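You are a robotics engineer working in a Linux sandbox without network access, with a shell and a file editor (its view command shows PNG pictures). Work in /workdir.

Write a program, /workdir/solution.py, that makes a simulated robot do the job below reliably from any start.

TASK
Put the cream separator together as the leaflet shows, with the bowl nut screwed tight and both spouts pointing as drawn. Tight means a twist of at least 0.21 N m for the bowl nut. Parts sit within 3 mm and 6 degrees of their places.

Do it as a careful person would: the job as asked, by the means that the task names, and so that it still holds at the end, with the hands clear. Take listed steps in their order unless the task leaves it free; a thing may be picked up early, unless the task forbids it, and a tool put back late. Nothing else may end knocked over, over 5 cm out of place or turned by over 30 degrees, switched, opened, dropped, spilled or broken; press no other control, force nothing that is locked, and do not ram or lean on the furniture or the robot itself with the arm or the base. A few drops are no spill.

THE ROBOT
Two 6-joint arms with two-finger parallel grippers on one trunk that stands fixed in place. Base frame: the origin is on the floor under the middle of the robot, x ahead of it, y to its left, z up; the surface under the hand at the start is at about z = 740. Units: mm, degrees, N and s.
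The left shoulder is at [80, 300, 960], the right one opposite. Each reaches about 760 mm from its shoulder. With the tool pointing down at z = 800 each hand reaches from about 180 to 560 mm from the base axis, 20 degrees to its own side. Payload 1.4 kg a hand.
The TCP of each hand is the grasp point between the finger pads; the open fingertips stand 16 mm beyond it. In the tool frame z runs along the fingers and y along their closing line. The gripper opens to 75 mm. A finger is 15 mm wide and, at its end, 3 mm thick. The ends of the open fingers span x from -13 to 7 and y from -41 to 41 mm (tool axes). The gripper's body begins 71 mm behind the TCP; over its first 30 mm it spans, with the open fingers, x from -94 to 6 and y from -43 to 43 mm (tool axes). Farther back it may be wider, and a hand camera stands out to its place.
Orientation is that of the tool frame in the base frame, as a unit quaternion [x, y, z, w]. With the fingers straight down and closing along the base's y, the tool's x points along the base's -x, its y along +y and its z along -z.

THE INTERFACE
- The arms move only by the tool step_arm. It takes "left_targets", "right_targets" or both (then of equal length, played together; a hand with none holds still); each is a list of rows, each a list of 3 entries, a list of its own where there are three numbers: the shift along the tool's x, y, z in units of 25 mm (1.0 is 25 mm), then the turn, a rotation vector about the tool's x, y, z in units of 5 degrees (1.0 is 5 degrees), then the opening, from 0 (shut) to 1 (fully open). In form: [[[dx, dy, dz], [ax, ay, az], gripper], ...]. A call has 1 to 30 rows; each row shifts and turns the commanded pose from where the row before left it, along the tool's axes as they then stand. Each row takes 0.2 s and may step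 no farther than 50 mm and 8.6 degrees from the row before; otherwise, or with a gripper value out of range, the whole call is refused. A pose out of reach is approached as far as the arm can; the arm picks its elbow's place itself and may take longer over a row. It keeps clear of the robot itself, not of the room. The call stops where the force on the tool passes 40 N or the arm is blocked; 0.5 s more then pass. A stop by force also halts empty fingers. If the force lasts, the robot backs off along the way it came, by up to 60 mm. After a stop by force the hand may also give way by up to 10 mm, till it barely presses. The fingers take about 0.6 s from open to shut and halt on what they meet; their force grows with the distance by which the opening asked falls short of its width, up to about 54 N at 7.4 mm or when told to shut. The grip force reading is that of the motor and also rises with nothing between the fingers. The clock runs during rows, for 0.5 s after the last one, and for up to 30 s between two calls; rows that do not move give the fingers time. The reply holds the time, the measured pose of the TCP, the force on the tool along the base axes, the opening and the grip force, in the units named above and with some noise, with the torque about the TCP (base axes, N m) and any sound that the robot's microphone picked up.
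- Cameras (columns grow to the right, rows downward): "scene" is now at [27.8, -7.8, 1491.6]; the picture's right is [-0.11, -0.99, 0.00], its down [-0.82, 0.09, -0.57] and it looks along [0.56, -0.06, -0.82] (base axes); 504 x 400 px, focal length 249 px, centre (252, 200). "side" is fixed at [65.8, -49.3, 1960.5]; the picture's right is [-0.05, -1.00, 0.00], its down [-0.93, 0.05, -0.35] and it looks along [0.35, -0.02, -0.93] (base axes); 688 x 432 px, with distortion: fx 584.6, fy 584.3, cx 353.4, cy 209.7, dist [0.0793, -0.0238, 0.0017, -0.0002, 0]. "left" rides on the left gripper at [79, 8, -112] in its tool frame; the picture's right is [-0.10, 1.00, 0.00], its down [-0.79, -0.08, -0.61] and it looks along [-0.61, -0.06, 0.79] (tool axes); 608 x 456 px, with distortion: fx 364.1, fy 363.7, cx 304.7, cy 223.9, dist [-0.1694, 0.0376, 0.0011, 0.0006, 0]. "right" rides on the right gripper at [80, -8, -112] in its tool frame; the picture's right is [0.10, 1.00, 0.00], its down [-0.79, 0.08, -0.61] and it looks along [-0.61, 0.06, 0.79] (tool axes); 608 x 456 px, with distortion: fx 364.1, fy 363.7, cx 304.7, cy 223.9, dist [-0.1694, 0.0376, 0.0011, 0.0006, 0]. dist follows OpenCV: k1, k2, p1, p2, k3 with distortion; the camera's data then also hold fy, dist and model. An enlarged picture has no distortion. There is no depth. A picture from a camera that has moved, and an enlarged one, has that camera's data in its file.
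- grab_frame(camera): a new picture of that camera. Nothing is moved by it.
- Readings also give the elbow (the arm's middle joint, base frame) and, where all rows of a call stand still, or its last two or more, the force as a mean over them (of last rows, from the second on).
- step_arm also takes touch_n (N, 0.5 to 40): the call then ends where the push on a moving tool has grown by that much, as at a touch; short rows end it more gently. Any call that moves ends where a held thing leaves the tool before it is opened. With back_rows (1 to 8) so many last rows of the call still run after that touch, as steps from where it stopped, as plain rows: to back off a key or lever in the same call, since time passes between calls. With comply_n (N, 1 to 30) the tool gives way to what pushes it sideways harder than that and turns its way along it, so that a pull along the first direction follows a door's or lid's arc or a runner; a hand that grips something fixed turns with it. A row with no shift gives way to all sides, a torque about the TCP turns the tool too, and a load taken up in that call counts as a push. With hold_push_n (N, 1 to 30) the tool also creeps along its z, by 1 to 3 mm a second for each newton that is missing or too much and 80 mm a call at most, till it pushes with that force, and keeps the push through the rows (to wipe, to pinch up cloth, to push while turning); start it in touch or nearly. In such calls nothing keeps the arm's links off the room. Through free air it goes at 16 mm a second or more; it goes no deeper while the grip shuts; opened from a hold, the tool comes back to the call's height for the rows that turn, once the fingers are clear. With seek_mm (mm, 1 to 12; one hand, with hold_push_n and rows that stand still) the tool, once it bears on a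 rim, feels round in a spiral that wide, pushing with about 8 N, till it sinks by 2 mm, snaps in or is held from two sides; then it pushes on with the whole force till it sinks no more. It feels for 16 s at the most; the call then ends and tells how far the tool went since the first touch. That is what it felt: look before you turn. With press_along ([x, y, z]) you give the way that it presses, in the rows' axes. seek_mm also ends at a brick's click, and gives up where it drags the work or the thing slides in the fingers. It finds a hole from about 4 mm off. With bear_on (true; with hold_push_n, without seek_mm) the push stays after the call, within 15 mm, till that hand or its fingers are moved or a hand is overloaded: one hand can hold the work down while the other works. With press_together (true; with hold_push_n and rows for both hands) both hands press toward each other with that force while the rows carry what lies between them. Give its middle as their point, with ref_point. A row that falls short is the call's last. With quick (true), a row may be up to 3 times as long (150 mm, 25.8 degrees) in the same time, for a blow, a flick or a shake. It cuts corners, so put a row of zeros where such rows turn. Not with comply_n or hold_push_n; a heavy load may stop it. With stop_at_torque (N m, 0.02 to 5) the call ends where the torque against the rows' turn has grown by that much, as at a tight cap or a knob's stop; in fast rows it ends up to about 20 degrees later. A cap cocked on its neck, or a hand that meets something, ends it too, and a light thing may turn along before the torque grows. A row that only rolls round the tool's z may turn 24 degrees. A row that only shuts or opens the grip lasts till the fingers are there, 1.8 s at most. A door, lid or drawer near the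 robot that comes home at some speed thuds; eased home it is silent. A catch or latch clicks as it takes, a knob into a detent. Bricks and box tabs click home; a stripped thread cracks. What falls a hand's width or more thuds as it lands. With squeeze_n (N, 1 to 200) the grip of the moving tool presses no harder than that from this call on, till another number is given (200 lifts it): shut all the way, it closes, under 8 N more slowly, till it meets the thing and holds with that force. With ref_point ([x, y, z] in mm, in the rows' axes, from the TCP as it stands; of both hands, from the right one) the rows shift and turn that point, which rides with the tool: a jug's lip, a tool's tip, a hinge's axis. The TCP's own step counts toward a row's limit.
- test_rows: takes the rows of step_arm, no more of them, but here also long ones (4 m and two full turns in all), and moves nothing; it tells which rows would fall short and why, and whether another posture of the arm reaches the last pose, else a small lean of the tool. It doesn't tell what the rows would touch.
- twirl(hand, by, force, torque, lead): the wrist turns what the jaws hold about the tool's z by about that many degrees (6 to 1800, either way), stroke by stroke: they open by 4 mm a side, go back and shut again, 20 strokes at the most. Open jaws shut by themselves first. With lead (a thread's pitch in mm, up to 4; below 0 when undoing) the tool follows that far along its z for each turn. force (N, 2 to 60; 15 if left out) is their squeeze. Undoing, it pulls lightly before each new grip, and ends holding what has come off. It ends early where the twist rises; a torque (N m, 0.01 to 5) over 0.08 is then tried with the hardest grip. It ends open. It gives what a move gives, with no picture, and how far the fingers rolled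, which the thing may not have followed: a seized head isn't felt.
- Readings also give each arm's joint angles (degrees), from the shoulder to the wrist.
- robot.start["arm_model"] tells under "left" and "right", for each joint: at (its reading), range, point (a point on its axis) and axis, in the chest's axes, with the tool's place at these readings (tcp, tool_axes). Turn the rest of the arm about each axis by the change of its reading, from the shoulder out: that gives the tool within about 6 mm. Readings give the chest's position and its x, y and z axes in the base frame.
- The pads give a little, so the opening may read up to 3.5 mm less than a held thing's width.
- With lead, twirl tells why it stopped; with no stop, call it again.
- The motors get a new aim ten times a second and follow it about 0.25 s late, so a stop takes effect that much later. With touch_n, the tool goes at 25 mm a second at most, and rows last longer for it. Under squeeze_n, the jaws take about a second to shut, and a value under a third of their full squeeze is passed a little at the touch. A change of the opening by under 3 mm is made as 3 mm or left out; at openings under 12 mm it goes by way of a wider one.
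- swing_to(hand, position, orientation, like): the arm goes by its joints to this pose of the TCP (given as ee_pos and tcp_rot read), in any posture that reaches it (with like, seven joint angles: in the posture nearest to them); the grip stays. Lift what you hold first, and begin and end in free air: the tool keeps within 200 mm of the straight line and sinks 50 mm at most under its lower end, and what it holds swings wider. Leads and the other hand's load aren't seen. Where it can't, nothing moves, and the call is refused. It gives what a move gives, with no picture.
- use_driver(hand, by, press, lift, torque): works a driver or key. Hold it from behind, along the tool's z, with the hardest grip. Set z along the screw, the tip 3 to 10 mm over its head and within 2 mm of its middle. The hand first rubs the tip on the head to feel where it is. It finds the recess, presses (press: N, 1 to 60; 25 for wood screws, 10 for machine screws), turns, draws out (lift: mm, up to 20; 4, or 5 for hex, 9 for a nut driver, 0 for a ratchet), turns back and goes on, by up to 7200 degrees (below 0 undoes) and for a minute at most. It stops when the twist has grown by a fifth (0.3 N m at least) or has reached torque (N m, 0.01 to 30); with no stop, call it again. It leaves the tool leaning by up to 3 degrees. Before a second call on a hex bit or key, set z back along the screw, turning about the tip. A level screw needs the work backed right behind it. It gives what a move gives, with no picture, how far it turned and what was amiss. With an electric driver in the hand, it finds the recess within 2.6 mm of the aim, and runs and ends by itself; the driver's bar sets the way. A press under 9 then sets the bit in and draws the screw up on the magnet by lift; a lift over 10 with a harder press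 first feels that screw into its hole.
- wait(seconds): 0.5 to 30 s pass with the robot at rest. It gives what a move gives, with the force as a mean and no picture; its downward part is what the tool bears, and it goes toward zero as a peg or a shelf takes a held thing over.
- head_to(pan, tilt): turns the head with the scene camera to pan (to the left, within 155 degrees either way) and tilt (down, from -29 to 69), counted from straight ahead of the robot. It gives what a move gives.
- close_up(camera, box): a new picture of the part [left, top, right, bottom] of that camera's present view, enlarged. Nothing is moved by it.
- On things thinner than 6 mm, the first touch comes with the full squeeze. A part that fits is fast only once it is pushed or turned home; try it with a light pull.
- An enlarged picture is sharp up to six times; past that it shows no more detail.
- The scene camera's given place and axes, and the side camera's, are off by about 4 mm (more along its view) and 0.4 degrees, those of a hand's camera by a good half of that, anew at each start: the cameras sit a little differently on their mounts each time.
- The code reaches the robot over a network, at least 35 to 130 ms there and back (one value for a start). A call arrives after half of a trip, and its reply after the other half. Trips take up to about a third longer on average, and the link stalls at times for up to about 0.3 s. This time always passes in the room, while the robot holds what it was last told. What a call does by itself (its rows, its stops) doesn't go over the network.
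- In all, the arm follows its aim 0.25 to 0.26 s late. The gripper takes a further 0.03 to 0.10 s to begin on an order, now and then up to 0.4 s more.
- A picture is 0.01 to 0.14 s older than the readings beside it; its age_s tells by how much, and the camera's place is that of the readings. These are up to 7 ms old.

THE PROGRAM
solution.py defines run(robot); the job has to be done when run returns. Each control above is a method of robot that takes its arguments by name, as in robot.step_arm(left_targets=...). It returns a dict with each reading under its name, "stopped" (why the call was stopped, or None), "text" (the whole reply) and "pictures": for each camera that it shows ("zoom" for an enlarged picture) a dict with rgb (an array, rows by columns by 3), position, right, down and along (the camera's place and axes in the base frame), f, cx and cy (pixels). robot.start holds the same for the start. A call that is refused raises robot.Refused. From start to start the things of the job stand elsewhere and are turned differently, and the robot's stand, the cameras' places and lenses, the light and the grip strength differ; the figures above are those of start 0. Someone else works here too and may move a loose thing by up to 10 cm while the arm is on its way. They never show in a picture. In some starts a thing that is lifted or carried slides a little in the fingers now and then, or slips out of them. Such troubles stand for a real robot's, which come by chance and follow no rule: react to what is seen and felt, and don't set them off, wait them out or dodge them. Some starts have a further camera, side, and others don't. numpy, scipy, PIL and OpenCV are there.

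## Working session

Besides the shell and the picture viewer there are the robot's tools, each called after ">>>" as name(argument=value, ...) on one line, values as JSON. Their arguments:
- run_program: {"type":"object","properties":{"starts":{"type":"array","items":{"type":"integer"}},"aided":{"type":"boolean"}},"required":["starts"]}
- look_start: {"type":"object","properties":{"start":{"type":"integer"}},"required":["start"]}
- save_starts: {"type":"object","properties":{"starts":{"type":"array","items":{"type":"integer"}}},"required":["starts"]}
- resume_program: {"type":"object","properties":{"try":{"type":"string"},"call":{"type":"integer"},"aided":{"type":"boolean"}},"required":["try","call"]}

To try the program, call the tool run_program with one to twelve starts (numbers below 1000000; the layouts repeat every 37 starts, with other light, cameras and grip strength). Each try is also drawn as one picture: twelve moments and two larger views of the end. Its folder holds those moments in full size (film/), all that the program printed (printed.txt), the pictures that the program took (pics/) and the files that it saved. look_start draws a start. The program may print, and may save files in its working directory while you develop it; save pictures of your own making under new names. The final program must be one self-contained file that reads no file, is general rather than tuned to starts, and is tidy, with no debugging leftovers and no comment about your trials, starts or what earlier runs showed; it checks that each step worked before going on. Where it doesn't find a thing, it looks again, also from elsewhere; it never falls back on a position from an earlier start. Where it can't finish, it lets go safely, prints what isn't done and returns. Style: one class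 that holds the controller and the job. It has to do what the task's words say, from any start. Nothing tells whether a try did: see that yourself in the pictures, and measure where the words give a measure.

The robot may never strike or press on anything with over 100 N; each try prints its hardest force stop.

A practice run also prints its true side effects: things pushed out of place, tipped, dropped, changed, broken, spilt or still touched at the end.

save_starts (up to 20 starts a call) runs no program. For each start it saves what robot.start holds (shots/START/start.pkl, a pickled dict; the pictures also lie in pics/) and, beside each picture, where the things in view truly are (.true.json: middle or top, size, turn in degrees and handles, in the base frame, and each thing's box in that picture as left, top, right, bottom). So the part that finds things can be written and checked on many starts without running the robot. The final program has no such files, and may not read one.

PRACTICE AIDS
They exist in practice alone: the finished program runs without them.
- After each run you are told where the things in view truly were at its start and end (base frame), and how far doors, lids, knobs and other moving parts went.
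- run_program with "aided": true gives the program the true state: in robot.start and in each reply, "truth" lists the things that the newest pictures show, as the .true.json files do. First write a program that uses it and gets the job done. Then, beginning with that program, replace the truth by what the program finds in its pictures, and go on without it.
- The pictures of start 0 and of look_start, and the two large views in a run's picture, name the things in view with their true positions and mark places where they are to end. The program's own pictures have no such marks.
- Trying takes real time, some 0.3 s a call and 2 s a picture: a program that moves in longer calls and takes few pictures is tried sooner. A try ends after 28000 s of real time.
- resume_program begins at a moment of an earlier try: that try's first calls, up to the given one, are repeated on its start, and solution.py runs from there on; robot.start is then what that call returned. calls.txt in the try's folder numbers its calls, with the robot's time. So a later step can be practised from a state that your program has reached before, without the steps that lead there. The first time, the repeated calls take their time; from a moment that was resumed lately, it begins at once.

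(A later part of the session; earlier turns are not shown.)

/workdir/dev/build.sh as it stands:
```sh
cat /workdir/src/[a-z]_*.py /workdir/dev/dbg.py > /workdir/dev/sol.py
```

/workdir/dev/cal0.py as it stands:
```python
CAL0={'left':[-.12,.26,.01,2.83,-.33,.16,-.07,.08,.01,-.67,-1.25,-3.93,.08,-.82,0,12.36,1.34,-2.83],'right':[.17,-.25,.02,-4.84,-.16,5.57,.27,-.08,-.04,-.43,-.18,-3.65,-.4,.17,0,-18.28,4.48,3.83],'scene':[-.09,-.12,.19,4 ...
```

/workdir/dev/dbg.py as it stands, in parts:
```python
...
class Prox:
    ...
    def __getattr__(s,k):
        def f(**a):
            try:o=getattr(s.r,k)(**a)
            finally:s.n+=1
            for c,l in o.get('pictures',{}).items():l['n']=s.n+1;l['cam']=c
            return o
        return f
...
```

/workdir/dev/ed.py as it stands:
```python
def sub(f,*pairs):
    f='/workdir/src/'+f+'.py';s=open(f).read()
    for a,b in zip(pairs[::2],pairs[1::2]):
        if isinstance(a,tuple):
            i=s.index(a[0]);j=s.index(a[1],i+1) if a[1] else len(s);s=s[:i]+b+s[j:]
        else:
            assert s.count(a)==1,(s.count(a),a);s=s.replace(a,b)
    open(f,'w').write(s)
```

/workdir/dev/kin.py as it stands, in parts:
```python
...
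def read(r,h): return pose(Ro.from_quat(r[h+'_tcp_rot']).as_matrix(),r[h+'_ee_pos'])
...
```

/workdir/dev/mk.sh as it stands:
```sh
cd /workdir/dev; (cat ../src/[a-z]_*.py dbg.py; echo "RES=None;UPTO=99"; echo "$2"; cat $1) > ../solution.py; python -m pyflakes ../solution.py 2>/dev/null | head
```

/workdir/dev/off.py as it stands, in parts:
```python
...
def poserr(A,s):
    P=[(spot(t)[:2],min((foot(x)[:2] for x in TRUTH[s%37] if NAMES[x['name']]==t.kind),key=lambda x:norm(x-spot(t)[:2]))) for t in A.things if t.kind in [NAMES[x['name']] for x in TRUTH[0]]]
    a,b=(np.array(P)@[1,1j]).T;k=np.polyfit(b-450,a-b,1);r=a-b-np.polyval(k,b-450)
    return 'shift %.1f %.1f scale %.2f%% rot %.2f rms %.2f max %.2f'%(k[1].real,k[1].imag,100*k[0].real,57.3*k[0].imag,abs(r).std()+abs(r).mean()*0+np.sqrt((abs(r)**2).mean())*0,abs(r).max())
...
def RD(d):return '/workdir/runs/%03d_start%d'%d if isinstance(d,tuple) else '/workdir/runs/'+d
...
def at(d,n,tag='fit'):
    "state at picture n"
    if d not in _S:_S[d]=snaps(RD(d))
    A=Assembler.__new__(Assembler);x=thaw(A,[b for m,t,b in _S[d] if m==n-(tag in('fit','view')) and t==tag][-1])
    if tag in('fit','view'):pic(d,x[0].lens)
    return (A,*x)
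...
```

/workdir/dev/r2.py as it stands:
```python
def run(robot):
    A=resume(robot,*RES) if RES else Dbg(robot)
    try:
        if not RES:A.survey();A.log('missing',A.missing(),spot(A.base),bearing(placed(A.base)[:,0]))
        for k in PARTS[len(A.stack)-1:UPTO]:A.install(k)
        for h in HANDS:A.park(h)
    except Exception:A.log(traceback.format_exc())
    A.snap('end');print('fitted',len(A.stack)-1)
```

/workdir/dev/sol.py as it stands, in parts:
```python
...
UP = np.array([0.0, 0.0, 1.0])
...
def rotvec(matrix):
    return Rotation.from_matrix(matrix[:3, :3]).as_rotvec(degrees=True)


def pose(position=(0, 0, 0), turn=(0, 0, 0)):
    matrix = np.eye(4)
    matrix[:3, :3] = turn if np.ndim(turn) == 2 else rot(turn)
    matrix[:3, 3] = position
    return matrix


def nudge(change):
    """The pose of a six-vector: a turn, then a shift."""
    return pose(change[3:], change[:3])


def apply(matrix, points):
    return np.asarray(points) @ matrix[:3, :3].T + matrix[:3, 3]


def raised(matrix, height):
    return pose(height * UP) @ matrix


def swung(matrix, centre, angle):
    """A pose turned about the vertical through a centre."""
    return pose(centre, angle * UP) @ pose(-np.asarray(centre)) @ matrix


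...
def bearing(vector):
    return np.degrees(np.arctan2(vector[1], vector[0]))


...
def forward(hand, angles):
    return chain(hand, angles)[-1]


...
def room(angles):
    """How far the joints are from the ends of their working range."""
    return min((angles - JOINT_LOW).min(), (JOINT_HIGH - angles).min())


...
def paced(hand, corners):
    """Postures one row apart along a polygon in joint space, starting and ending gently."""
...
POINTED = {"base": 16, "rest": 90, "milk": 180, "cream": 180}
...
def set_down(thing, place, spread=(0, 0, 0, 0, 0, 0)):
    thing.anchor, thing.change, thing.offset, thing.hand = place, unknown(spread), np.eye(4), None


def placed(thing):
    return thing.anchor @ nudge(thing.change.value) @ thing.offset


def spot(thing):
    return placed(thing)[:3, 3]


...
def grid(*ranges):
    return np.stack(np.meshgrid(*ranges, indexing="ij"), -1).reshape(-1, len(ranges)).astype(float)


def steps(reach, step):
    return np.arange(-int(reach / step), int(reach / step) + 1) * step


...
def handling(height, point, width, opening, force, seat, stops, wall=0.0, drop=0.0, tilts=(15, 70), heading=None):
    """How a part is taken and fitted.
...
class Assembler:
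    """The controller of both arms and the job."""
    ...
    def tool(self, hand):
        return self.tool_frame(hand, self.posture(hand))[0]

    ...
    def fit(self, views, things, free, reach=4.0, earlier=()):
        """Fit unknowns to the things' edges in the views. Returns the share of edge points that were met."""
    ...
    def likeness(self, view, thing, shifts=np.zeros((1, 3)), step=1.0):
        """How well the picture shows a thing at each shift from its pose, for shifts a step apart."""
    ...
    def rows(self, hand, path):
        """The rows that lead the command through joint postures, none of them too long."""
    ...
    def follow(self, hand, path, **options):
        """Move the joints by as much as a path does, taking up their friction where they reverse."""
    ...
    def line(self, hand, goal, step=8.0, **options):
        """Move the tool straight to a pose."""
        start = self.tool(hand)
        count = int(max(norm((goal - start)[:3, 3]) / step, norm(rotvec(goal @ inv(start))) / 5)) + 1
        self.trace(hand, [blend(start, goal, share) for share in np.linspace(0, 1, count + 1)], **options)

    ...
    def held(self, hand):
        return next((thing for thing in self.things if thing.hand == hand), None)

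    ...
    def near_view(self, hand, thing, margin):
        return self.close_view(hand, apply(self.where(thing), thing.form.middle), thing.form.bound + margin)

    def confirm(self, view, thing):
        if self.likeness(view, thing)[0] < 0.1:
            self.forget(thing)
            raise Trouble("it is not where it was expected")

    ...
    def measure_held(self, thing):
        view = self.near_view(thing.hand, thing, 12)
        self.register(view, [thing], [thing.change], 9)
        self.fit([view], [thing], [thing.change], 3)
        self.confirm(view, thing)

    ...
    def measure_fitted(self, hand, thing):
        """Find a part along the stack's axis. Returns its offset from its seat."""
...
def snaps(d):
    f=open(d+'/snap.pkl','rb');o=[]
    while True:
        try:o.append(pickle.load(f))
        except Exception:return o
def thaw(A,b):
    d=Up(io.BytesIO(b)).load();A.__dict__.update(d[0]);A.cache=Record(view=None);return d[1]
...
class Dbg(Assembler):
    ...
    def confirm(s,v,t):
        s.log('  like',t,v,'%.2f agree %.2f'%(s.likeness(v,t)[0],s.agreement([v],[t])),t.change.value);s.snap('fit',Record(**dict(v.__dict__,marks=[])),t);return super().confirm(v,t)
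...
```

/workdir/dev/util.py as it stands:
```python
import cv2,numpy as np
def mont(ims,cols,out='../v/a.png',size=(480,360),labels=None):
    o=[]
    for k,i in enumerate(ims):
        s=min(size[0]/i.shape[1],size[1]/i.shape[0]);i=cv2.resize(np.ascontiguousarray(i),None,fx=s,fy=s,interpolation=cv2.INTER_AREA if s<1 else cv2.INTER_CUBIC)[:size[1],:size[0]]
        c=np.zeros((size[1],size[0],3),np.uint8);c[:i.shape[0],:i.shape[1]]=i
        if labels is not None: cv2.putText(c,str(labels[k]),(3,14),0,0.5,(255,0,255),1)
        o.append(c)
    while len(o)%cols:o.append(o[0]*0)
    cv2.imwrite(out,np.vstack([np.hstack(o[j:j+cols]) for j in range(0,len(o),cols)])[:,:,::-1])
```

View /workdir/v/a.png

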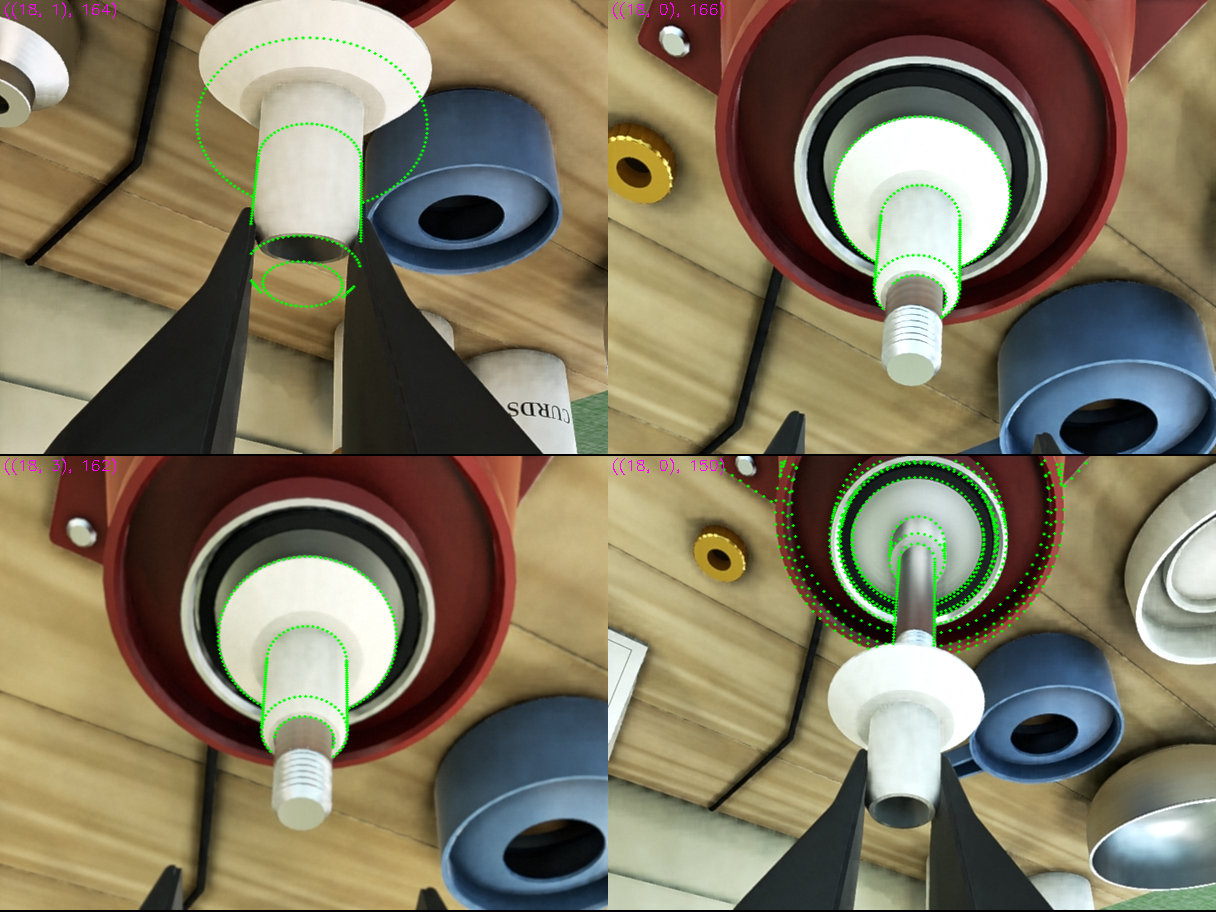

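```bash
cd /workdir/dev; python - <<'EOF'
from off import *
A0,v0,t0=at((18,1),162);P0=placed(t0)
A,v,t=at((18,1),164)
sh=grid(steps(18,1.5),[0],steps(18,1.5));T=A.tool('right');o=[]
t1=time.time()
for a in steps(30,5):
    t.anchor=t0.anchor@nudge(t0.change.value)@pose(turn=(0,a,0));t.change.value*=0
    s=A.likeness(v,t,sh@T[:3,:3].T,1.5);o.append((s.max(),a,pose(sh[s.argmax()])@t.anchor));print(a,s.max(),sh[s.argmax()])
print(time.time()-t1)
t.anchor=max(o)[2];A.fit([v],[t],[t.change],3);print(A.likeness(v,t),apply(placed(t),25*UP)-apply(P0,25*UP),rotvec(placed(t)@inv(P0)),'down in tool',-T[2,:3],A.arms['right'].angles)
EOF
```

```text
-30 0.1331933 [16.5  0.   0. ]
-25 0.16430718 [15.   0.   1.5]
-20 0.18978211 [18.   0.   4.5]
-15 0.21466109 [16.5  0.   6. ]
-10 0.23284087 [15.   0.   7.5]
-5 0.24419819 [13.5  0.  10.5]
0 0.26190376 [12.  0. 12.]
5 0.35867968 [10.5  0.  18. ]
10 0.4616177 [10.5  0.  10.5]
15 0.5316796 [10.5  0.  10.5]
20 0.37711027 [ 9.   0.  10.5]
25 0.41296262 [ 4.5  0.  16.5]
30 0.28517014 [ 6.   0.  16.5]
0.10601186752319336
[0.63] [10.43 -0.01 10.9 ] [ 0.29 13.78 -0.22] down in tool [ 0.43 -0.    0.9 ] [ 33.57  48.81 -53.39 -20.9   -3.49  -4.3 ]
```

```bash
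cd /workdir/dev; python - <<'EOF'
from ed import sub
sub('a_geo','''def lifted(''','''def spare_reach(angles):
    """How much farther the wrist could go from the shoulder."""
    return 516 * (1 - np.cos(np.radians(angles[2] + 76.2) / 2))


def lifted(''')
sub('h_plan',('''            if path[-1] is None or room''','''    def crowding'''),'''            if path[-1] is None or room(path[-1]) < 0 or path[-1][2] > 60 or spare_reach(path[-1]) < 2:
                return np.inf, path
        return max((angles[5] / 70) ** 2 + 2 * np.exp(-room(angles) / 5) + 4 * np.exp(-spare_reach(angles) / 15) for angles in path), path

''')
sub('e_see',('''                    matrix[np.ix_(index, index)]''','''        change = np.linalg.solve'''),'''                    growth = slope @ (camera[:3, :3] @ points.mean(0)) * EDGE_BIAS / mark.thing.form.bound
                    weighted = rows * weight[:, None]
                    weighted -= np.outer(weight * growth, growth @ weighted) / (1 + weight @ growth**2)
                    matrix[np.ix_(index, index)] += rows.T @ weighted
                    pull[index] += miss @ weighted
''')
sub('c_pics','''

def unknown(''','''EDGE_BIAS = 0.2


def unknown(''')
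sub('b_shapes','''(24.1, 0.3), (15.1, 8), (10.6, 8), (10.6, 35.3), (8.3, 38.5)''','''(24.25, 0.3), (15.1, 8), (10.6, 8), (10.6, 32.5), (8.3, 38.5)''')
sub('d_parts','''handling(25, (1, 0, 8), 21, 45, 25, 122.3''','''handling(20, (0, 0, 8), 21, 45, 25, 122.8''')
sub('j_job',('''    def measure_held''','''    def measure_stack'''),'''    def measure_held(self, thing):
        """Find a part between the fingers, where it may have slid and swung."""
        view, axes = self.near_view(thing.hand, thing, 16), self.tool(thing.hand)[:3, :3]
        known, shifts, finds = thing.anchor @ nudge(thing.change.value), grid(steps(18, 1.5), [0], steps(18, 1.5)), []
        change, anchor, thing.change = thing.change, thing.anchor, unknown(thing.change.spread)
        for swing in steps(30, 5):
            thing.anchor = known @ pose(turn=(0, swing, 0))
            scores = self.likeness(view, thing, shifts @ axes.T, 1.5) - 0.004 * norm(shifts, axis=1) - 0.002 * abs(swing)
            finds.append((scores.max(), swing, shifts[scores.argmax()]))
        _, swing, shift = max(finds)
        if swing or norm(shift) > 3:
            thing.anchor = pose(shift) @ known @ pose(turn=(0, swing, 0))
        else:
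            thing.change, thing.anchor = change, anchor
        self.fit([view], [thing], [thing.change], 3)
        self.confirm(view, thing)

''',
'''(2, 2, 4 * (thing.kind in POINTED), 2, 2, 2))''','''(2, 2, 4 * (thing.kind in POINTED), 0.8, 0.8, 3))''',
'''finds.append((scores.max(), height, spot(thing) + shifts[scores.argmax()]))
        set_down(thing, pose(max(finds)[2], turn), ''','''finds.append((scores.max(), height, shifts[scores.argmax()]))
        _, height, shift = max(finds)
        set_down(thing, pose(seat + (height + shift[2]) * UP), ''',
'''0.8, 0.8, 3))
''','''0.8, 0.8, 3))
        thing.change.value[3:5], thing.offset = shift[:2], pose(turn=turn)
''',
'''                self.line(hand, raised(self.tool(hand), 20))''','''                self.follow(hand, paced(hand, [arm.angles, lifted(hand, arm.angles, forward(hand, arm.angles)[2, 3] + 20, 3)]))''',
"abs(offset[2]) < 2.5","abs(offset[2]) < 3")
EOF
python - <<'EOF'
from off import *
A,v,t=at((18,0),129);A0=at((18,0),126,'install')[0];print([spot(x) for x in A0.things if x.kind=='cone'],spot(t),poserr(A0,0))
for s in (0,1,3):
    A0=Assembler.__new__(Assembler);thaw(A0,[b for m,t,b in snaps(RD((18,s))) if t=='install'][0]);print(poserr(A0,s),spot(A0.base),[(t.kind,round(bearing(placed(t)[:,0]),1)) for t in A0.things if t.kind in POINTED])
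EOF
sh mk.sh r2.py
```

```text
[array([ 563.3 , -520.81,  740.  ])] [ 552.98 -526.    741.14] shift -20.2 20.0 scale -4.65% rot 2.29 rms 58.33 max 225.87
shift 5.0 4.8 scale -0.37% rot 0.02 rms 0.20 max 0.78 [ 454.68 -115.09  740.  ] [('base', np.float64(-0.1)), ('milk', np.float64(-13.5)), ('cream', np.float64(-99.9)), ('rest', np.float64(-68.0))]
shift -6.3 5.5 scale -0.39% rot -0.08 rms 0.28 max 1.09 [494.06 -14.71 740.  ] [('base', np.float64(0.1)), ('milk', np.float64(-37.1)), ('cream', np.float64(-86.1)), ('rest', np.float64(76.0))]
shift 2.7 3.2 scale -0.20% rot -0.16 rms 0.22 max 0.90 [ 502.2  -116.98  740.  ] [('base', np.float64(0.1)), ('milk', np.float64(161.1)), ('cream', np.float64(70.1)), ('rest', np.float64(-56.0))]
```

```bash
cd /workdir/dev; python - <<'EOF'
s=open('dbg.py').read()
s=s.replace("l['cam']=c\n","l['cam']=c;l['truth']=o.get('truth')\n")
open('dbg.py','w').write(s)
EOF
sh mk.sh r2.py; python - <<'EOF'
from off import *
for d,n in[((18,1),164),((18,0),149),((18,0),105),((18,0),180),((18,0),73)]:
    A,v=at(d,n,'view');t=A.held('right');A.close_view=lambda *a:v;p=placed(t);t0=time.time();A.measure_held(t);print(t.kind,A.likeness(v,t),(placed(t)-p)[:3,3],rotvec(placed(t)@inv(p)),time.time()-t0)
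for d,n in[((18,0),166),((18,3),162),((18,3),177),((18,3),284),((18,0),202),((18,0),127),((18,0),90)]:
    A,v=at(d,n-1,'view');_,w,t=at(d,n);w.posture=v.posture;L=[w,v];A.close_view=lambda *a:L.pop();print(t.kind,A.measure_fitted(v.camera,t),A.likeness(w,t))
EOF
```

```text
cone [0.63] [14.98 -0.1   8.96] [ 0.34 14.17 -0.26] 0.1617753505706787
cone [0.56] [-0.47  0.13  0.91] [-0.06  0.18  0.06] 0.16162824630737305
ring [0.53] [-0.06 -0.04  0.12] [ 0.03  0.01 -0.04] 0.13213849067687988
disc [0.59] [ 0.07  0.02 -0.11] [-0.17 -0.04  0.07] 0.1619093418121338
bottom [0.52] [-0.04  0.1   0.29] [-0.09 -0.13  0.05] 0.16621637344360352
cone [-0.42  0.55  0.54] [0.56]
cone [-0.29 -0.12  0.51] [0.59]
cone [-0.42 -0.34  0.59] [0.56]
cone [0.17 0.05 1.06] [0.52]
disc [-0.06  0.12 -0.39] [0.77]
ring [ 0.25 -0.92 -0.41] [0.63]
bottom [0.01 0.22 1.  ] [0.57]
```

>>> run_program(starts=[0,1,2,4,6,8,10,12], aided=true)

```text
start 0: the program ran to its end; ended at 1408 s after 915 calls; force stops 0; side effects: none; picture: runs/019_start0/film.png
truly, at the start (base frame, mm): bowl bottom middle [608.0, -280.0, 780.0], turned 97.0 degrees; rubber ring middle [480.0, -379.0, 751.0], turned -68.0 degrees; distributor cone middle [558.0, -528.0, 759.0], turned 40.0 degrees; cone disc middle [301.0, -315.0, 768.0], turned -92.0 degrees; cone disc middle [298.0, -397.0, 768.0], turned -92.0 degrees; cone disc middle [295.0, -479.0, 768.0], turned -92.0 degrees; cone disc middle [292.0, -561.0, 768.0], turned -92.0 degrees; cone disc middle [383.0, -318.0, 768.0], turned -92.0 degrees; cone disc middle [380.0, -400.0, 768.0], turned -92.0 degrees; cone disc middle [374.0, -564.0, 768.0], turned -92.0 degrees; necked disc middle [377.0, -482.0, 773.0], turned -92.0 degrees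; bowl hood middle [604.0, -399.0, 769.0], turned -117.0 degrees; milk spout middle [571.0, 56.0, 769.0], turned -14.0 degrees; cream spout middle [348.0, 353.0, 757.0], turned -100.0 degrees; float chamber middle [393.0, 67.0, 761.0], turned -179.0 degrees; float middle [293.0, -104.0, 753.0], turned -144.0 degrees
truly, at the end (base frame, mm): bowl bottom middle [264.0, -2.0, 770.0], turned -146.0 degrees; rubber ring middle [245.0, 25.0, 776.0], turned 13.0 degrees; distributor cone middle [262.0, 1.0, 770.0], turned -95.0 degrees; cone disc middle [261.0, 2.0, 769.0], turned 42.0 degrees; cone disc middle [263.0, 0.0, 769.0], turned 36.0 degrees; cone disc middle [265.0, -3.0, 769.0], turned 48.0 degrees; cone disc middle [267.0, -6.0, 768.0], turned 35.0 degrees; cone disc middle [256.0, 10.0, 771.0], turned 43.0 degrees; cone disc middle [258.0, 7.0, 770.0], turned 42.0 degrees; cone disc middle [259.0, 5.0, 770.0], turned 36.0 degrees; necked disc middle [272.0, -13.0, 768.0], turned 38.0 degrees; bowl hood middle [264.0, 0.0, 771.0], turned 41.0 degrees; milk spout middle [571.0, 56.0, 769.0], turned -14.0 degrees; cream spout middle [348.0, 353.0, 757.0], turned -100.0 degrees; float chamber middle [411.0, 175.0, 761.0], turned -171.0 degrees; float middle [293.0, -104.0, 753.0], turned -144.0 degrees
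fitted 12

start 1: the program ran to its end; ended at 2092 s after 1506 calls; force stops 0; side effects: none; picture: runs/019_start1/film.png
truly, at the start (base frame, mm): bowl bottom middle [500.0, -180.0, 780.0], turned -82.0 degrees; rubber ring middle [552.0, -318.0, 751.0], turned -103.0 degrees; distributor cone middle [652.0, -285.0, 759.0], turned 166.0 degrees; cone disc middle [330.0, -217.0, 768.0], turned -90.0 degrees; cone disc middle [330.0, -299.0, 768.0], turned -90.0 degrees; cone disc middle [330.0, -381.0, 768.0], turned -90.0 degrees; cone disc middle [329.0, -463.0, 768.0], turned -90.0 degrees; cone disc middle [412.0, -218.0, 768.0], turned -90.0 degrees; cone disc middle [412.0, -300.0, 768.0], turned -90.0 degrees; cone disc middle [411.0, -464.0, 768.0], turned -90.0 degrees; necked disc middle [412.0, -382.0, 773.0], turned -90.0 degrees; bowl hood middle [704.0, -66.0, 769.0], turned -152.0 degrees; milk spout middle [666.0, 166.0, 769.0], turned -36.0 degrees; cream spout middle [357.0, 379.0, 757.0], turned -86.0 degrees; float chamber middle [340.0, 194.0, 761.0], turned -113.0 degrees; float middle [486.0, 190.0, 753.0], turned -26.0 degrees
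truly, at the end (base frame, mm): bowl bottom middle [500.0, -20.0, 886.0], turned -37.0 degrees; rubber ring middle [499.0, -20.0, 853.0], turned -164.0 degrees; distributor cone middle [500.0, -20.0, 882.0], turned 178.0 degrees; cone disc middle [501.0, -21.0, 878.0], turned -92.0 degrees; cone disc middle [501.0, -19.0, 881.0], turned -89.0 degrees; cone disc middle [500.0, -20.0, 884.0], turned -94.0 degrees; cone disc middle [501.0, -20.0, 887.0], turned -39.0 degrees; cone disc middle [501.0, -20.0, 869.0], turned -90.0 degrees; cone disc middle [501.0, -20.0, 872.0], turned -113.0 degrees; cone disc middle [501.0, -20.0, 875.0], turned -53.0 degrees; necked disc middle [500.0, -20.0, 895.0], turned -50.0 degrees; bowl hood middle [500.0, -21.0, 884.0], turned -170.0 degrees; milk spout middle [501.0, 13.0, 874.0], turned 90.0 degrees; cream spout middle [502.0, -52.0, 914.0], turned -90.0 degrees; float chamber middle [502.0, -19.0, 945.0], turned -134.0 degrees; float middle [501.0, -17.0, 947.0], turned -56.0 degrees
fitted 18

start 2: the program ran to its end; ended at 1079 s after 767 calls; force stops 0; side effects: none; picture: runs/019_start2/film.png
truly, at the start (base frame, mm): bowl bottom middle [542.0, -292.0, 780.0], turned -131.0 degrees; rubber ring middle [539.0, -139.0, 751.0], turned -121.0 degrees; distributor cone middle [407.0, -466.0, 759.0], turned 53.0 degrees; cone disc middle [310.0, -68.0, 768.0], turned -91.0 degrees; cone disc middle [309.0, -150.0, 768.0], turned -91.0 degrees; cone disc middle [308.0, -232.0, 768.0], turned -91.0 degrees; cone disc middle [307.0, -314.0, 768.0], turned -91.0 degrees; cone disc middle [392.0, -69.0, 768.0], turned -91.0 degrees; cone disc middle [391.0, -151.0, 768.0], turned -91.0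 degrees; cone disc middle [389.0, -315.0, 768.0], turned -91.0 degrees; necked disc middle [390.0, -233.0, 773.0], turned -91.0 degrees; bowl hood middle [728.0, 6.0, 769.0], turned -11.0 degrees; milk spout middle [748.0, 192.0, 769.0], turned -15.0 degrees; cream spout middle [345.0, 435.0, 757.0], turned -77.0 degrees; float chamber middle [442.0, 214.0, 762.0], turned 85.0 degrees; float middle [620.0, -29.0, 753.0], turned 47.0 degrees
truly, at the end (base frame, mm): bowl bottom middle [773.0, 8.0, 771.0], turned 31.0 degrees; rubber ring middle [804.0, -3.0, 776.0], turned 68.0 degrees; distributor cone middle [776.0, 7.0, 770.0], turned 100.0 degrees; cone disc middle [779.0, 6.0, 770.0], turned -92.0 degrees; cone disc middle [777.0, 7.0, 769.0], turned -93.0 degrees; cone disc middle [774.0, 8.0, 769.0], turned 69.0 degrees; cone disc middle [771.0, 9.0, 768.0], turned -94.0 degrees; cone disc middle [788.0, 3.0, 771.0], turned -88.0 degrees; cone disc middle [785.0, 4.0, 770.0], turned -107.0 degrees; cone disc middle [782.0, 5.0, 770.0], turned -92.0 degrees; necked disc middle [763.0, 12.0, 768.0], turned -96.0 degrees; bowl hood middle [774.0, 8.0, 771.0], turned -116.0 degrees; milk spout middle [748.0, 192.0, 769.0], turned -15.0 degrees; cream spout middle [345.0, 435.0, 757.0], turned -77.0 degrees; float chamber middle [442.0, 214.0, 762.0], turned 85.0 degrees; float middle [620.0, -29.0, 753.0], turned 47.0 degrees
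fitted 12

start 4: the program ran to its end; ended at 509 s after 289 calls; force stops 0; side effects: none; picture: runs/019_start4/film.png
truly, at the start (base frame, mm): bowl bottom middle [479.0, -233.0, 780.0], turned -71.0 degrees; rubber ring middle [391.0, -325.0, 751.0], turned -91.0 degrees; distributor cone middle [418.0, -431.0, 759.0], turned -53.0 degrees; cone disc middle [222.0, -243.0, 768.0], turned -95.0 degrees; cone disc middle [215.0, -325.0, 768.0], turned -95.0 degrees; cone disc middle [208.0, -406.0, 768.0], turned -95.0 degrees; cone disc middle [202.0, -488.0, 768.0], turned -95.0 degrees; cone disc middle [304.0, -250.0, 768.0], turned -95.0 degrees; cone disc middle [297.0, -332.0, 768.0], turned -95.0 degrees; cone disc middle [283.0, -495.0, 768.0], turned -95.0 degrees; necked disc middle [290.0, -413.0, 773.0], turned -95.0 degrees; bowl hood middle [536.0, -350.0, 769.0], turned 15.0 degrees; milk spout middle [631.0, 60.0, 769.0], turned 5.0 degrees; cream spout middle [224.0, 304.0, 757.0], turned -57.0 degrees; float chamber middle [351.0, 74.0, 761.0], turned 62.0 degrees; float middle [229.0, -73.0, 753.0], turned -106.0 degrees
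truly, at the end (base frame, mm): bowl bottom middle [400.0, -70.0, 886.0], turned -28.0 degrees; rubber ring middle [401.0, -71.0, 853.0], turned -120.0 degrees; distributor cone middle [428.0, -402.0, 756.0], turned 99.0 degrees; cone disc middle [222.0, -243.0, 768.0], turned -95.0 degrees; cone disc middle [215.0, -325.0, 768.0], turned -95.0 degrees; cone disc middle [208.0, -406.0, 768.0], turned -95.0 degrees; cone disc middle [202.0, -488.0, 768.0], turned -95.0 degrees; cone disc middle [304.0, -250.0, 768.0], turned -95.0 degrees; cone disc middle [297.0, -332.0, 768.0], turned -95.0 degrees; cone disc middle [283.0, -495.0, 768.0], turned -95.0 degrees; necked disc middle [290.0, -413.0, 773.0], turned -95.0 degrees; bowl hood middle [536.0, -350.0, 769.0], turned 15.0 degrees; milk spout middle [631.0, 60.0, 769.0], turned 5.0 degrees; cream spout middle [224.0, 304.0, 757.0], turned -57.0 degrees; float chamber middle [351.0, 74.0, 761.0], turned 62.0 degrees; float middle [229.0, -73.0, 753.0], turned -106.0 degrees
fitted 2

start 6: the program ran to its end; ended at 1151 s after 856 calls; force stops 0; side effects: none; picture: runs/019_start6/film.png
truly, at the start (base frame, mm): bowl bottom middle [479.0, -128.0, 780.0], turned -88.0 degrees; rubber ring middle [511.0, -258.0, 751.0], turned -83.0 degrees; distributor cone middle [465.0, -354.0, 759.0], turned -122.0 degrees; cone disc middle [279.0, -112.0, 768.0], turned -96.0 degrees; cone disc middle [270.0, -194.0, 768.0], turned -96.0 degrees; cone disc middle [261.0, -275.0, 768.0], turned -96.0 degrees; cone disc middle [253.0, -357.0, 768.0], turned -96.0 degrees; cone disc middle [361.0, -121.0, 768.0], turned -96.0 degrees; cone disc middle [352.0, -202.0, 768.0], turned -96.0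 degrees; cone disc middle [334.0, -365.0, 768.0], turned -96.0 degrees; necked disc middle [343.0, -284.0, 773.0], turned -96.0 degrees; bowl hood middle [592.0, -49.0, 769.0], turned -104.0 degrees; milk spout middle [563.0, 195.0, 769.0], turned 20.0 degrees; cream spout middle [363.0, 529.0, 757.0], turned 91.0 degrees; float chamber middle [326.0, 203.0, 761.0], turned 111.0 degrees; float middle [404.0, 339.0, 753.0], turned -155.0 degrees
truly, at the end (base frame, mm): bowl bottom middle [450.0, 30.0, 886.0], turned -34.0 degrees; rubber ring middle [449.0, 30.0, 853.0], turned 51.0 degrees; distributor cone middle [450.0, 30.0, 882.0], turned -57.0 degrees; cone disc middle [451.0, 30.0, 878.0], turned -65.0 degrees; cone disc middle [450.0, 30.0, 881.0], turned -75.0 degrees; cone disc middle [451.0, 30.0, 884.0], turned -139.0 degrees; cone disc middle [451.0, 29.0, 887.0], turned -115.0 degrees; cone disc middle [450.0, 30.0, 869.0], turned -45.0 degrees; cone disc middle [451.0, 30.0, 872.0], turned -34.0 degrees; cone disc middle [450.0, 29.0, 875.0], turned -43.0 degrees; necked disc middle [451.0, 30.0, 895.0], turned -27.0 degrees; bowl hood middle [450.0, 30.0, 884.0], turned -93.0 degrees; milk spout middle [563.0, 195.0, 769.0], turned 20.0 degrees; cream spout middle [363.0, 529.0, 757.0], turned 91.0 degrees; float chamber middle [326.0, 203.0, 761.0], turned 111.0 degrees; float middle [404.0, 339.0, 753.0], turned -155.0 degrees
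fitted 12

start 8: the program ran to its end; ended at 1137 s after 869 calls; force stops 0; side effects: none; picture: runs/019_start8/film.png
truly, at the start (base frame, mm): bowl bottom middle [666.0, -173.0, 780.0], turned -24.0 degrees; rubber ring middle [542.0, -421.0, 751.0], turned -79.0 degrees; distributor cone middle [475.0, -545.0, 759.0], turned -59.0 degrees; cone disc middle [305.0, -317.0, 768.0], turned -89.0 degrees; cone disc middle [306.0, -399.0, 768.0], turned -89.0 degrees; cone disc middle [307.0, -481.0, 768.0], turned -89.0 degrees; cone disc middle [309.0, -563.0, 768.0], turned -89.0 degrees; cone disc middle [386.0, -316.0, 768.0], turned -89.0 degrees; cone disc middle [388.0, -398.0, 768.0], turned -89.0 degrees; cone disc middle [391.0, -562.0, 768.0], turned -89.0 degrees; necked disc middle [389.0, -480.0, 773.0], turned -89.0 degrees; bowl hood middle [556.0, -270.0, 769.0], turned -93.0 degrees; milk spout middle [680.0, -4.0, 769.0], turned -148.0 degrees; cream spout middle [340.0, 323.0, 757.0], turned 95.0 degrees; float chamber middle [309.0, 112.0, 761.0], turned -137.0 degrees; float middle [356.0, -65.0, 753.0], turned 111.0 degrees
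truly, at the end (base frame, mm): bowl bottom middle [690.0, -178.0, 771.0], turned 75.0 degrees; rubber ring middle [722.0, -183.0, 774.0], turned 61.0 degrees; distributor cone middle [693.0, -179.0, 770.0], turned 68.0 degrees; cone disc middle [687.0, -178.0, 769.0], turned 84.0 degrees; cone disc middle [690.0, -178.0, 769.0], turned 80.0 degrees; cone disc middle [693.0, -179.0, 769.0], turned 84.0 degrees; cone disc middle [696.0, -179.0, 770.0], turned 80.0 degrees; cone disc middle [699.0, -180.0, 770.0], turned 82.0 degrees; cone disc middle [702.0, -180.0, 771.0], turned 84.0 degrees; cone disc middle [705.0, -180.0, 771.0], turned 78.0 degrees; necked disc middle [679.0, -177.0, 768.0], turned 82.0 degrees; bowl hood middle [691.0, -178.0, 772.0], turned 83.0 degrees; milk spout middle [680.0, -4.0, 769.0], turned -148.0 degrees; cream spout middle [340.0, 323.0, 757.0], turned 95.0 degrees; float chamber middle [309.0, 112.0, 761.0], turned -137.0 degrees; float middle [356.0, -65.0, 753.0], turned 111.0 degrees
fitted 12

start 10: the program ran to its end; ended at 285 s after 168 calls; force stops 0; side effects: sep rest is still touched; sep ring is still touched; picture: runs/019_start10/film.png
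truly, at the start (base frame, mm): bowl bottom middle [458.0, 176.0, 780.0], turned -104.0 degrees; rubber ring middle [443.0, -166.0, 751.0], turned -107.0 degrees; distributor cone middle [512.0, -305.0, 759.0], turned 136.0 degrees; cone disc middle [254.0, -142.0, 768.0], turned -87.0 degrees; cone disc middle [258.0, -223.0, 768.0], turned -87.0 degrees; cone disc middle [261.0, -305.0, 768.0], turned -87.0 degrees; cone disc middle [265.0, -387.0, 768.0], turned -87.0 degrees; cone disc middle [336.0, -138.0, 768.0], turned -87.0 degrees; cone disc middle [340.0, -220.0, 768.0], turned -87.0 degrees; cone disc middle [347.0, -384.0, 768.0], turned -87.0 degrees; necked disc middle [343.0, -302.0, 773.0], turned -87.0 degrees; bowl hood middle [587.0, -82.0, 769.0], turned -91.0 degrees; milk spout middle [654.0, 161.0, 769.0], turned 34.0 degrees; cream spout middle [261.0, 430.0, 757.0], turned -101.0 degrees; float chamber middle [300.0, 244.0, 761.0], turned -80.0 degrees; float middle [283.0, 28.0, 753.0], turned 43.0 degrees
truly, at the end (base frame, mm): bowl bottom middle [450.0, 30.0, 886.0], turned -91.0 degrees; rubber ring middle [450.0, 34.0, 1010.0], turned -120.0 degrees; distributor cone middle [512.0, -305.0, 759.0], turned 136.0 degrees; cone disc middle [254.0, -142.0, 768.0], turned -87.0 degrees; cone disc middle [258.0, -223.0, 768.0], turned -87.0 degrees; cone disc middle [261.0, -305.0, 768.0], turned -87.0 degrees; cone disc middle [265.0, -387.0, 768.0], turned -87.0 degrees; cone disc middle [336.0, -138.0, 768.0], turned -87.0 degrees; cone disc middle [340.0, -220.0, 768.0], turned -87.0 degrees; cone disc middle [347.0, -384.0, 768.0], turned -87.0 degrees; necked disc middle [343.0, -302.0, 773.0], turned -87.0 degrees; bowl hood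 middle [587.0, -82.0, 769.0], turned -91.0 degrees; milk spout middle [654.0, 161.0, 769.0], turned 34.0 degrees; cream spout middle [261.0, 430.0, 757.0], turned -101.0 degrees; float chamber middle [300.0, 244.0, 761.0], turned -80.0 degrees; float middle [283.0, 28.0, 753.0], turned 43.0 degrees
fitted 1

start 12: the program ran to its end; ended at 995 s after 726 calls; force stops 0; side effects: none; picture: runs/019_start12/film.png
truly, at the start (base frame, mm): bowl bottom middle [559.0, -222.0, 780.0], turned 127.0 degrees; rubber ring middle [468.0, -385.0, 751.0], turned -91.0 degrees; distributor cone middle [547.0, -446.0, 759.0], turned 173.0 degrees; cone disc middle [291.0, -256.0, 768.0], turned -91.0 degrees; cone disc middle [289.0, -338.0, 768.0], turned -91.0 degrees; cone disc middle [287.0, -420.0, 768.0], turned -91.0 degrees; cone disc middle [285.0, -502.0, 768.0], turned -91.0 degrees; cone disc middle [373.0, -258.0, 768.0], turned -91.0 degrees; cone disc middle [371.0, -340.0, 768.0], turned -91.0 degrees; cone disc middle [367.0, -504.0, 768.0], turned -91.0 degrees; necked disc middle [369.0, -422.0, 773.0], turned -91.0 degrees; bowl hood middle [584.0, -359.0, 769.0], turned 42.0 degrees; milk spout middle [508.0, 78.0, 769.0], turned 9.0 degrees; cream spout middle [373.0, 281.0, 757.0], turned 173.0 degrees; float chamber middle [308.0, 43.0, 761.0], turned 170.0 degrees; float middle [279.0, -152.0, 753.0], turned -98.0 degrees
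truly, at the end (base frame, mm): bowl bottom middle [450.0, -120.0, 886.0], turned 145.0 degrees; rubber ring middle [449.0, -119.0, 853.0], turned 13.0 degrees; distributor cone middle [450.0, -121.0, 882.0], turned -147.0 degrees; cone disc middle [451.0, -120.0, 878.0], turned -72.0 degrees; cone disc middle [450.0, -120.0, 881.0], turned -30.0 degrees; cone disc middle [450.0, -120.0, 884.0], turned -90.0 degrees; cone disc middle [451.0, -121.0, 887.0], turned -23.0 degrees; cone disc middle [450.0, -121.0, 869.0], turned -89.0 degrees; cone disc middle [451.0, -121.0, 872.0], turned -92.0 degrees; cone disc middle [451.0, -121.0, 875.0], turned -32.0 degrees; necked disc middle [451.0, -120.0, 895.0], turned -50.0 degrees; bowl hood middle [450.0, -121.0, 884.0], turned 66.0 degrees; milk spout middle [508.0, 78.0, 769.0], turned 9.0 degrees; cream spout middle [373.0, 281.0, 757.0], turned 173.0 degrees; float chamber middle [308.0, 43.0, 761.0], turned 170.0 degrees; float middle [279.0, -152.0, 753.0], turned -98.0 degrees
fitted 12
```

```bash
cd /workdir/runs; for s in 0 1 2 4 6 8 10 12; do echo == $s; awk '/install/{k=$4} /!!/{print k,$0}' 019_start$s/log.txt | sed 's/RuntimeError//; s/  */ /g' | cut -c1-150 | head -9; done
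```

```text
== 0
nut #609 839s !! sweep ('stopped in row 13 (right hand): the held thing left the tool; the commanded pose is now the measured one')
nut #636 872s !! measure_fitted ('it is not where it was expected')
install #915 1408s !! install ('nut: it is not to be found')
== 1
bottom #61 146s !! pick ('it is not where it was expected')
ring #108 196s !! pick ('the hand is held back')
ring #122 214s !! pick ('the hand is held back')
disc #446 597s !! align ('the hand is held back')
nut #633 800s !! align ('the hand is held back')
milk #833 1083s !! pick ('the hand is held back')
milk #868 1119s !! align ('the hand is held back')
plug #1227 1536s !! align ('it is not where it was expected')
install #1506 2092s !! install ('plug: it is not to be found')
== 2
bottom #100 195s !! pick ('the hand is held back')
ring #145 244s !! pick ('the hand is held back')
nut #709 1018s !! sweep ('stopped in row 21 (left hand): the held thing left the tool; the commanded pose is now the measured one')
nut #735 1046s !! align ('the hand is held back')
nut #755 1070s !! measure_fitted ('it is not where it was expected')
nut #767 1078s !! plan ('there is no way to grip it')
nut #767 1078s !! plan ('there is no way to grip it')
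nut #767 1078s !! plan ('there is no way to grip it')
nut #767 1078s !! plan ('there is no way to grip it')
== 4
ring #100 196s !! pick ('the hand is held back')
cone #149 259s !! put ('stopped in row 8 (right hand): the held thing left the tool; the commanded pose is now the measured one')
cone #273 492s !! pick ('it has been moved')
cone #277 496s !! pick ('it has been moved')
cone #281 501s !! pick ('it has been moved')
cone #285 505s !! pick ('it has been moved')
cone #289 509s !! pick ('it has been moved')
install #289 509s !! install ('cone: it has been moved')
== 6
bottom #74 165s !! align ('the hand is held back')
cone #129 231s !! pick ('it is not where it was expected')
disc #175 293s !! pick ('the hand is held back')
hood #518 679s !! align ('the hand is held back')
nut #743 1023s !! sweep ('stopped in row 17 (left hand): the held thing left the tool; the commanded pose is now the measured one')
nut #763 1045s !! put ('stopped in row 3 (left hand): the held thing left the tool; the commanded pose is now the measured one')
nut #778 1061s !! pick ('it is not where it was expected')
nut #793 1079s !! pick ('it is not where it was expected')
nut #809 1097s !! pick ('it is not where it was expected')
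== 8
ring #112 194s !! pick ('the hand is held back')
nut #692 906s !! sweep ('stopped in row 16 (right hand): the held thing left the tool; the commanded pose is now the measured one')
nut #726 950s !! sweep ('stopped in row 21 (right hand): the held thing left the tool; the commanded pose is now the measured one')
nut #783 1036s !! sweep ('stopped in row 16 (right hand): the held thing left the tool; the commanded pose is now the measured one')
nut #813 1075s !! measure_fitted ('it is not where it was expected')
nut #827 1091s !! pick ('it is not where it was expected')
nut #841 1106s !! pick ('it is not where it was expected')
nut #855 1121s !! pick ('it is not where it was expected')
nut #869 1136s !! pick ('it is not where it was expected')
== 10
ring #107 200s !! put ('stopped in row 7 (left hand): the held thing left the tool; the commanded pose is now the measured one')
ring #132 232s !! pick ('the hand is held back')
ring #136 239s !! pick ('it has been moved')
ring #164 278s !! align ('a pose is out of reach')
ring #165 280s !! put ('a pose is out of reach')
ring #166 282s !! put ('a pose is out of reach')
ring #167 283s !! put ('a pose is out of reach')
ring #168 285s !! put ('a pose is out of reach')
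install #168 285s !! install ('ring: a pose is out of reach')
== 12
bottom #68 151s !! pick ('the hand is held back')
disc #296 436s !! align ('the hand is held back')
nut #629 891s !! sweep ('stopped in row 15 (right hand): the held thing left the tool; the commanded pose is now the measured one')
nut #642 908s !! pick ('stopped in row 6 (right hand): the held thing left the tool; the commanded pose is now the measured one')
nut #656 922s !! pick ('it is not where it was expected')
nut #670 936s !! pick ('it is not where it was expected')
nut #684 951s !! pick ('it is not where it was expected')
nut #698 966s !! pick ('it is not where it was expected')
nut #712 981s !! pick ('it is not where it was expected')
```

```bash
cd /workdir/runs; sed -n '/install nut/,/!!/p' 019_start0/log.txt | sed 's/  */ /g' | grep -v 'stack pic' | cut -c1-130 | head -50; sed -n '/install nut/,/install milk/p' 019_start1/log.txt | sed 's/  */ /g' | grep -v 'stack pic\|settle\|like\|work_f' | cut -c1-130 | tail -42
```

```text
#451 583s install nut
#451 583s plan nut -> r t30 s0 h20 turn40 c1.0
#451 583s pick nut r t30 s0 h20 turn40 c1.0
#453 586s like nut pic454 0.63 agree 0.88 [-0. 0. 0. 1. 1.1 0. ]
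#456 590s settle 2 [-1.3 0.2 0.6] [-0.2 0.3 -0. ]
#460 593s settle 3 [ 0.6 0.4 -0.9] [ 0.1 -0.1 0. ]
#462 596s work_fingers right 0 14 -> 31.30
#464 598s like nut pic465 0.63 agree 0.91 [ 0.2 0.5 -0.1 -0.7 0. -0.7]
#464 598s put nut r t30 s0 h20 turn40 c1.0
#465 602s align nut [ 454.6 -115.1 930. ]
#466 602s like nut pic467 0.67 agree 0.92 [ 0.2 0.3 -0.1 -0.6 0. -0.8]
#477 611s settle 9 [0.4 0. 0.7] [-0.1 0.1 0.1]
#477 611s lower nut [ 454.6 -115.1 925. ]
#478 612s at [ -0.3 -0.1 184.9] lean [-0. -0.] F[-0.4 0.2 0.9] T[-0.04, 0.0, -0.04] o31.3
#479 613s lower -> True
#479 613s screw_down nut 30
#480 616s sweep right -49.90 0.01 -> 0.08 F[-2.7 -2.1 -0.6] T[-0.02, 0.03, 0.08] o31.3
#481 618s work_fingers right 48 -> 48.20
#485 625s like nut pic486 0.40 agree 0.88 [-0.6 0.2 0. 0. 0.2 3. ]
#485 625s measure_fitted right nut -> [0. 0.2 0. ]
#489 628s settle 4 [ 0.1 -0.3 0.1] [-0.1 -0.1 -0.4]
#491 631s work_fingers right 0 14 -> 31.30
#492 636s sweep right -49.90 0.01 -> 0.09 F[-3.2 -1.7 -0.1] T[0.04, -0.02, 0.09] o31.3
#493 637s work_fingers right 48 -> 48.20
#494 642s sweep right 95.10 -> -0.03 F[-3.8 -1.8 -1.7] T[-0.03, -0.04, -0.03] o48.2
#496 642s like nut pic497 0.44 agree 0.90 [-0.3 0.3 -0. 0.1 0.2 2.9]
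#496 642s measure_fitted right nut -> [ 0.1 0.2 -1.1]
#498 644s settle 2 [ 0.1 -0.6 0. ] [-0. -0.2 -0.2]
#500 646s work_fingers right 0 14 -> 31.00
#501 651s sweep right -49.90 0.01 -> 0.05 F[-1.9 -0.2 0.4] T[0.03, -0.05, 0.05] o31.0
#502 652s work_fingers right 48 -> 47.90
#503 657s sweep right 95.10 -> -0.01 F[0.3 1.2 1. ] T[-0.02, -0.02, -0.01] o47.9
#505 657s like nut pic506 0.42 agree 0.88 [-0.3 -0. 0. 0.1 0.2 1.4]
#505 657s measure_fitted right nut -> [ 0.1 0.2 -1.6]
#507 659s settle 2 [ 0.6 -0.1 0.1] [-0.2 -0.1 -0.1]
#509 661s work_fingers right 0 14 -> 30.60
#510 666s sweep right -49.90 0.01 -> 0.05 F[-3.8 -1.5 0.3] T[-0.04, -0.07, 0.05] o30.6
#511 667s work_fingers right 48 -> 47.50
#512 672s sweep right 95.10 -> -0.02 F[1.2 1.2 0.6] T[-0.02, -0.03, -0.02] o47.5
#514 672s like nut pic515 0.44 agree 0.88 [-0.3 0.3 -0. -0. 0.1 1.7]
#514 672s measure_fitted right nut -> [-0. 0.1 -2.3]
#515 673s settle 1 [-0.5 0.6 -0.3] [ 0. -0.2 0. ]
#517 676s work_fingers right 0 14 -> 31.00
#518 680s sweep right -49.90 0.01 -> 0.05 F[-3.1 -1.2 0.2] T[0.01, 0.02, 0.05] o31.0
#519 681s work_fingers right 48 -> 48.20
#520 686s sweep right 95.10 -> -0.03 F[-3.4 -1. -1.7] T[-0.04, -0.03, -0.03] o48.2
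#522 686s like nut pic523 0.44 agree 0.90 [-0.3 -0. -0. 0.1 0.3 2.8]
#522 686s measure_fitted right nut -> [ 0.1 0.3 -3.2]
#524 688s settle 2 [-0.8 -0.8 0.2] [ 0.1 -0.1 0.1]
#526 691s work_fingers right 0 14 -> 31.30
#723 929s sweep right -31.72 0.01 -> 0.07 F[-3.8 -3.5 -0.8] T[-0.06, -0.02, 0.07] o31.0
#725 934s sweep right 93.28 -> -0.04 F[-3.3 -1.8 -1.6] T[-0.01, -0.01, -0.04] o47.9
#727 934s measure_fitted right nut -> [-1.5 -0.1 -7.1]
#735 945s sweep right -31.72 0.01 -> 0.04 F[-3.7 -4.2 0.3] T[-0.06, -0.03, 0.04] o31.0
#737 950s sweep right 93.28 -> 0.00 F[-3.9 -1.3 -1.8] T[-0.03, -0.04, 0.0] o47.9
#739 950s measure_fitted right nut -> [-1.6 -0.1 -7.5]
#744 958s sweep right -31.72 0.01 -> 0.00 F[-4.1 -5. -2. ] T[0.0, -0.05, 0.0] o30.6
#746 964s sweep right 93.28 -> -0.01 F[-4.1 -1.5 -0.9] T[-0.02, 0.0, -0.01] o47.5
#748 964s measure_fitted right nut -> [-1.4 -0.2 -8.6]
#755 974s sweep right -31.72 0.01 -> 0.07 F[-3.9 -4.2 0.4] T[0.02, 0.02, 0.07] o31.0
#757 979s sweep right 93.28 -> -0.06 F[-4. -0.9 -0.4] T[-0.01, -0.05, -0.06] o47.9
#759 979s measure_fitted right nut -> [-1.6 -0.2 -9. ]
#764 987s sweep right -31.72 0.01 -> 0.07 F[-3.3 -4.1 -0.1] T[-0.03, -0.02, 0.07] o31.3
#766 992s sweep right 93.28 -> -0.02 F[-0.1 0.2 0.1] T[-0.02, 0.03, -0.02] o48.2
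#768 992s measure_fitted right nut -> [-0.3 -0. -8.5]
#772 1000s sweep right -31.72 0.01 -> 0.05 F[-3.3 -4.6 -2.7] T[-0.03, -0.02, 0.05] o31.3
#774 1006s sweep right 93.28 -> -0.03 F[-1.9 -0.4 0.1] T[-0.01, -0.03, -0.03] o48.2
#776 1006s measure_fitted right nut -> [ -1.6 -0.1 -10.4]
#781 1014s sweep right -31.72 0.01 -> 0.03 F[-0.3 0.1 0.1] T[-0.07, 0.0, 0.03] o31.0
#783 1019s sweep right 93.28 -> -0.01 F[-4.3 -1. -1.2] T[0.02, -0.02, -0.01] o48.2
#785 1019s measure_fitted right nut -> [ -0.2 0. -10. ]
#790 1028s sweep right -31.72 0.01 -> 0.07 F[-2.1 -3.3 -1. ] T[-0.03, 0.0, 0.07] o31.0
#792 1033s sweep right 93.28 -> -0.03 F[ 1.2 -0.7 0.4] T[0.0, 0.0, -0.03] o47.9
#794 1033s measure_fitted right nut -> [ -0.4 0. -10.8]
#798 1041s sweep right -31.72 0.01 -> 0.34 F[-3.4 -3.5 -0.5] T[0.01, 0.02, 0.34] o30.6
#800 1046s sweep right 93.28 -> -0.02 F[-4.7 -1.5 -0.4] T[-0.06, -0.01, -0.02] o47.5
#802 1046s measure_fitted right nut -> [ -0.3 0. -11.3]
#803 1047s tighten right
#806 1050s at -177.8 F[4.2 0.7 2.5] T[-0.09, 0.0, 0.02] o30.2
#807 1051s at -179.0 F[3.1 1. 1.7] T[-0.13, 0.02, 0.2] o30.2
#808 1052s at 179.9 F[1.6 0. 2.4] T[-0.08, 0.01, 0.25] o30.2
#809 1053s at 178.4 F[4.1 0.7 1.5] T[-0.07, 0.09, 0.38] o30.2
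#810 1053s at 177.1 F[2.3 0.6 1.1] T[-0.09, 0.0, 0.34] o30.2
#811 1054s at 175.7 F[1.6 0.7 1.4] T[-0.04, -0.02, 0.45] o30.2
#812 1055s at 174.2 F[2.5 0.3 1.8] T[-0.1, -0.01, 0.37] o30.2
#813 1056s at 172.8 F[1.8 0.2 1.9] T[-0.04, -0.05, 0.39] o30.2
#814 1056s at 171.5 F[ 2. -0.1 2. ] T[-0.04, 0.01, 0.41] o30.2
#815 1057s at 170.2 F[ 2.7 -0.8 0.9] T[0.0, -0.07, 0.41] o30.2
#816 1058s at 168.9 F[-0.4 -1.1 0.8] T[0.0, -0.08, 0.44] o30.2
#817 1059s at 167.2 F[-1.7 -1.3 0.2] T[0.02, -0.05, 0.42] o30.2
#819 1060s tighten -> True
#821 1063s install milk
```

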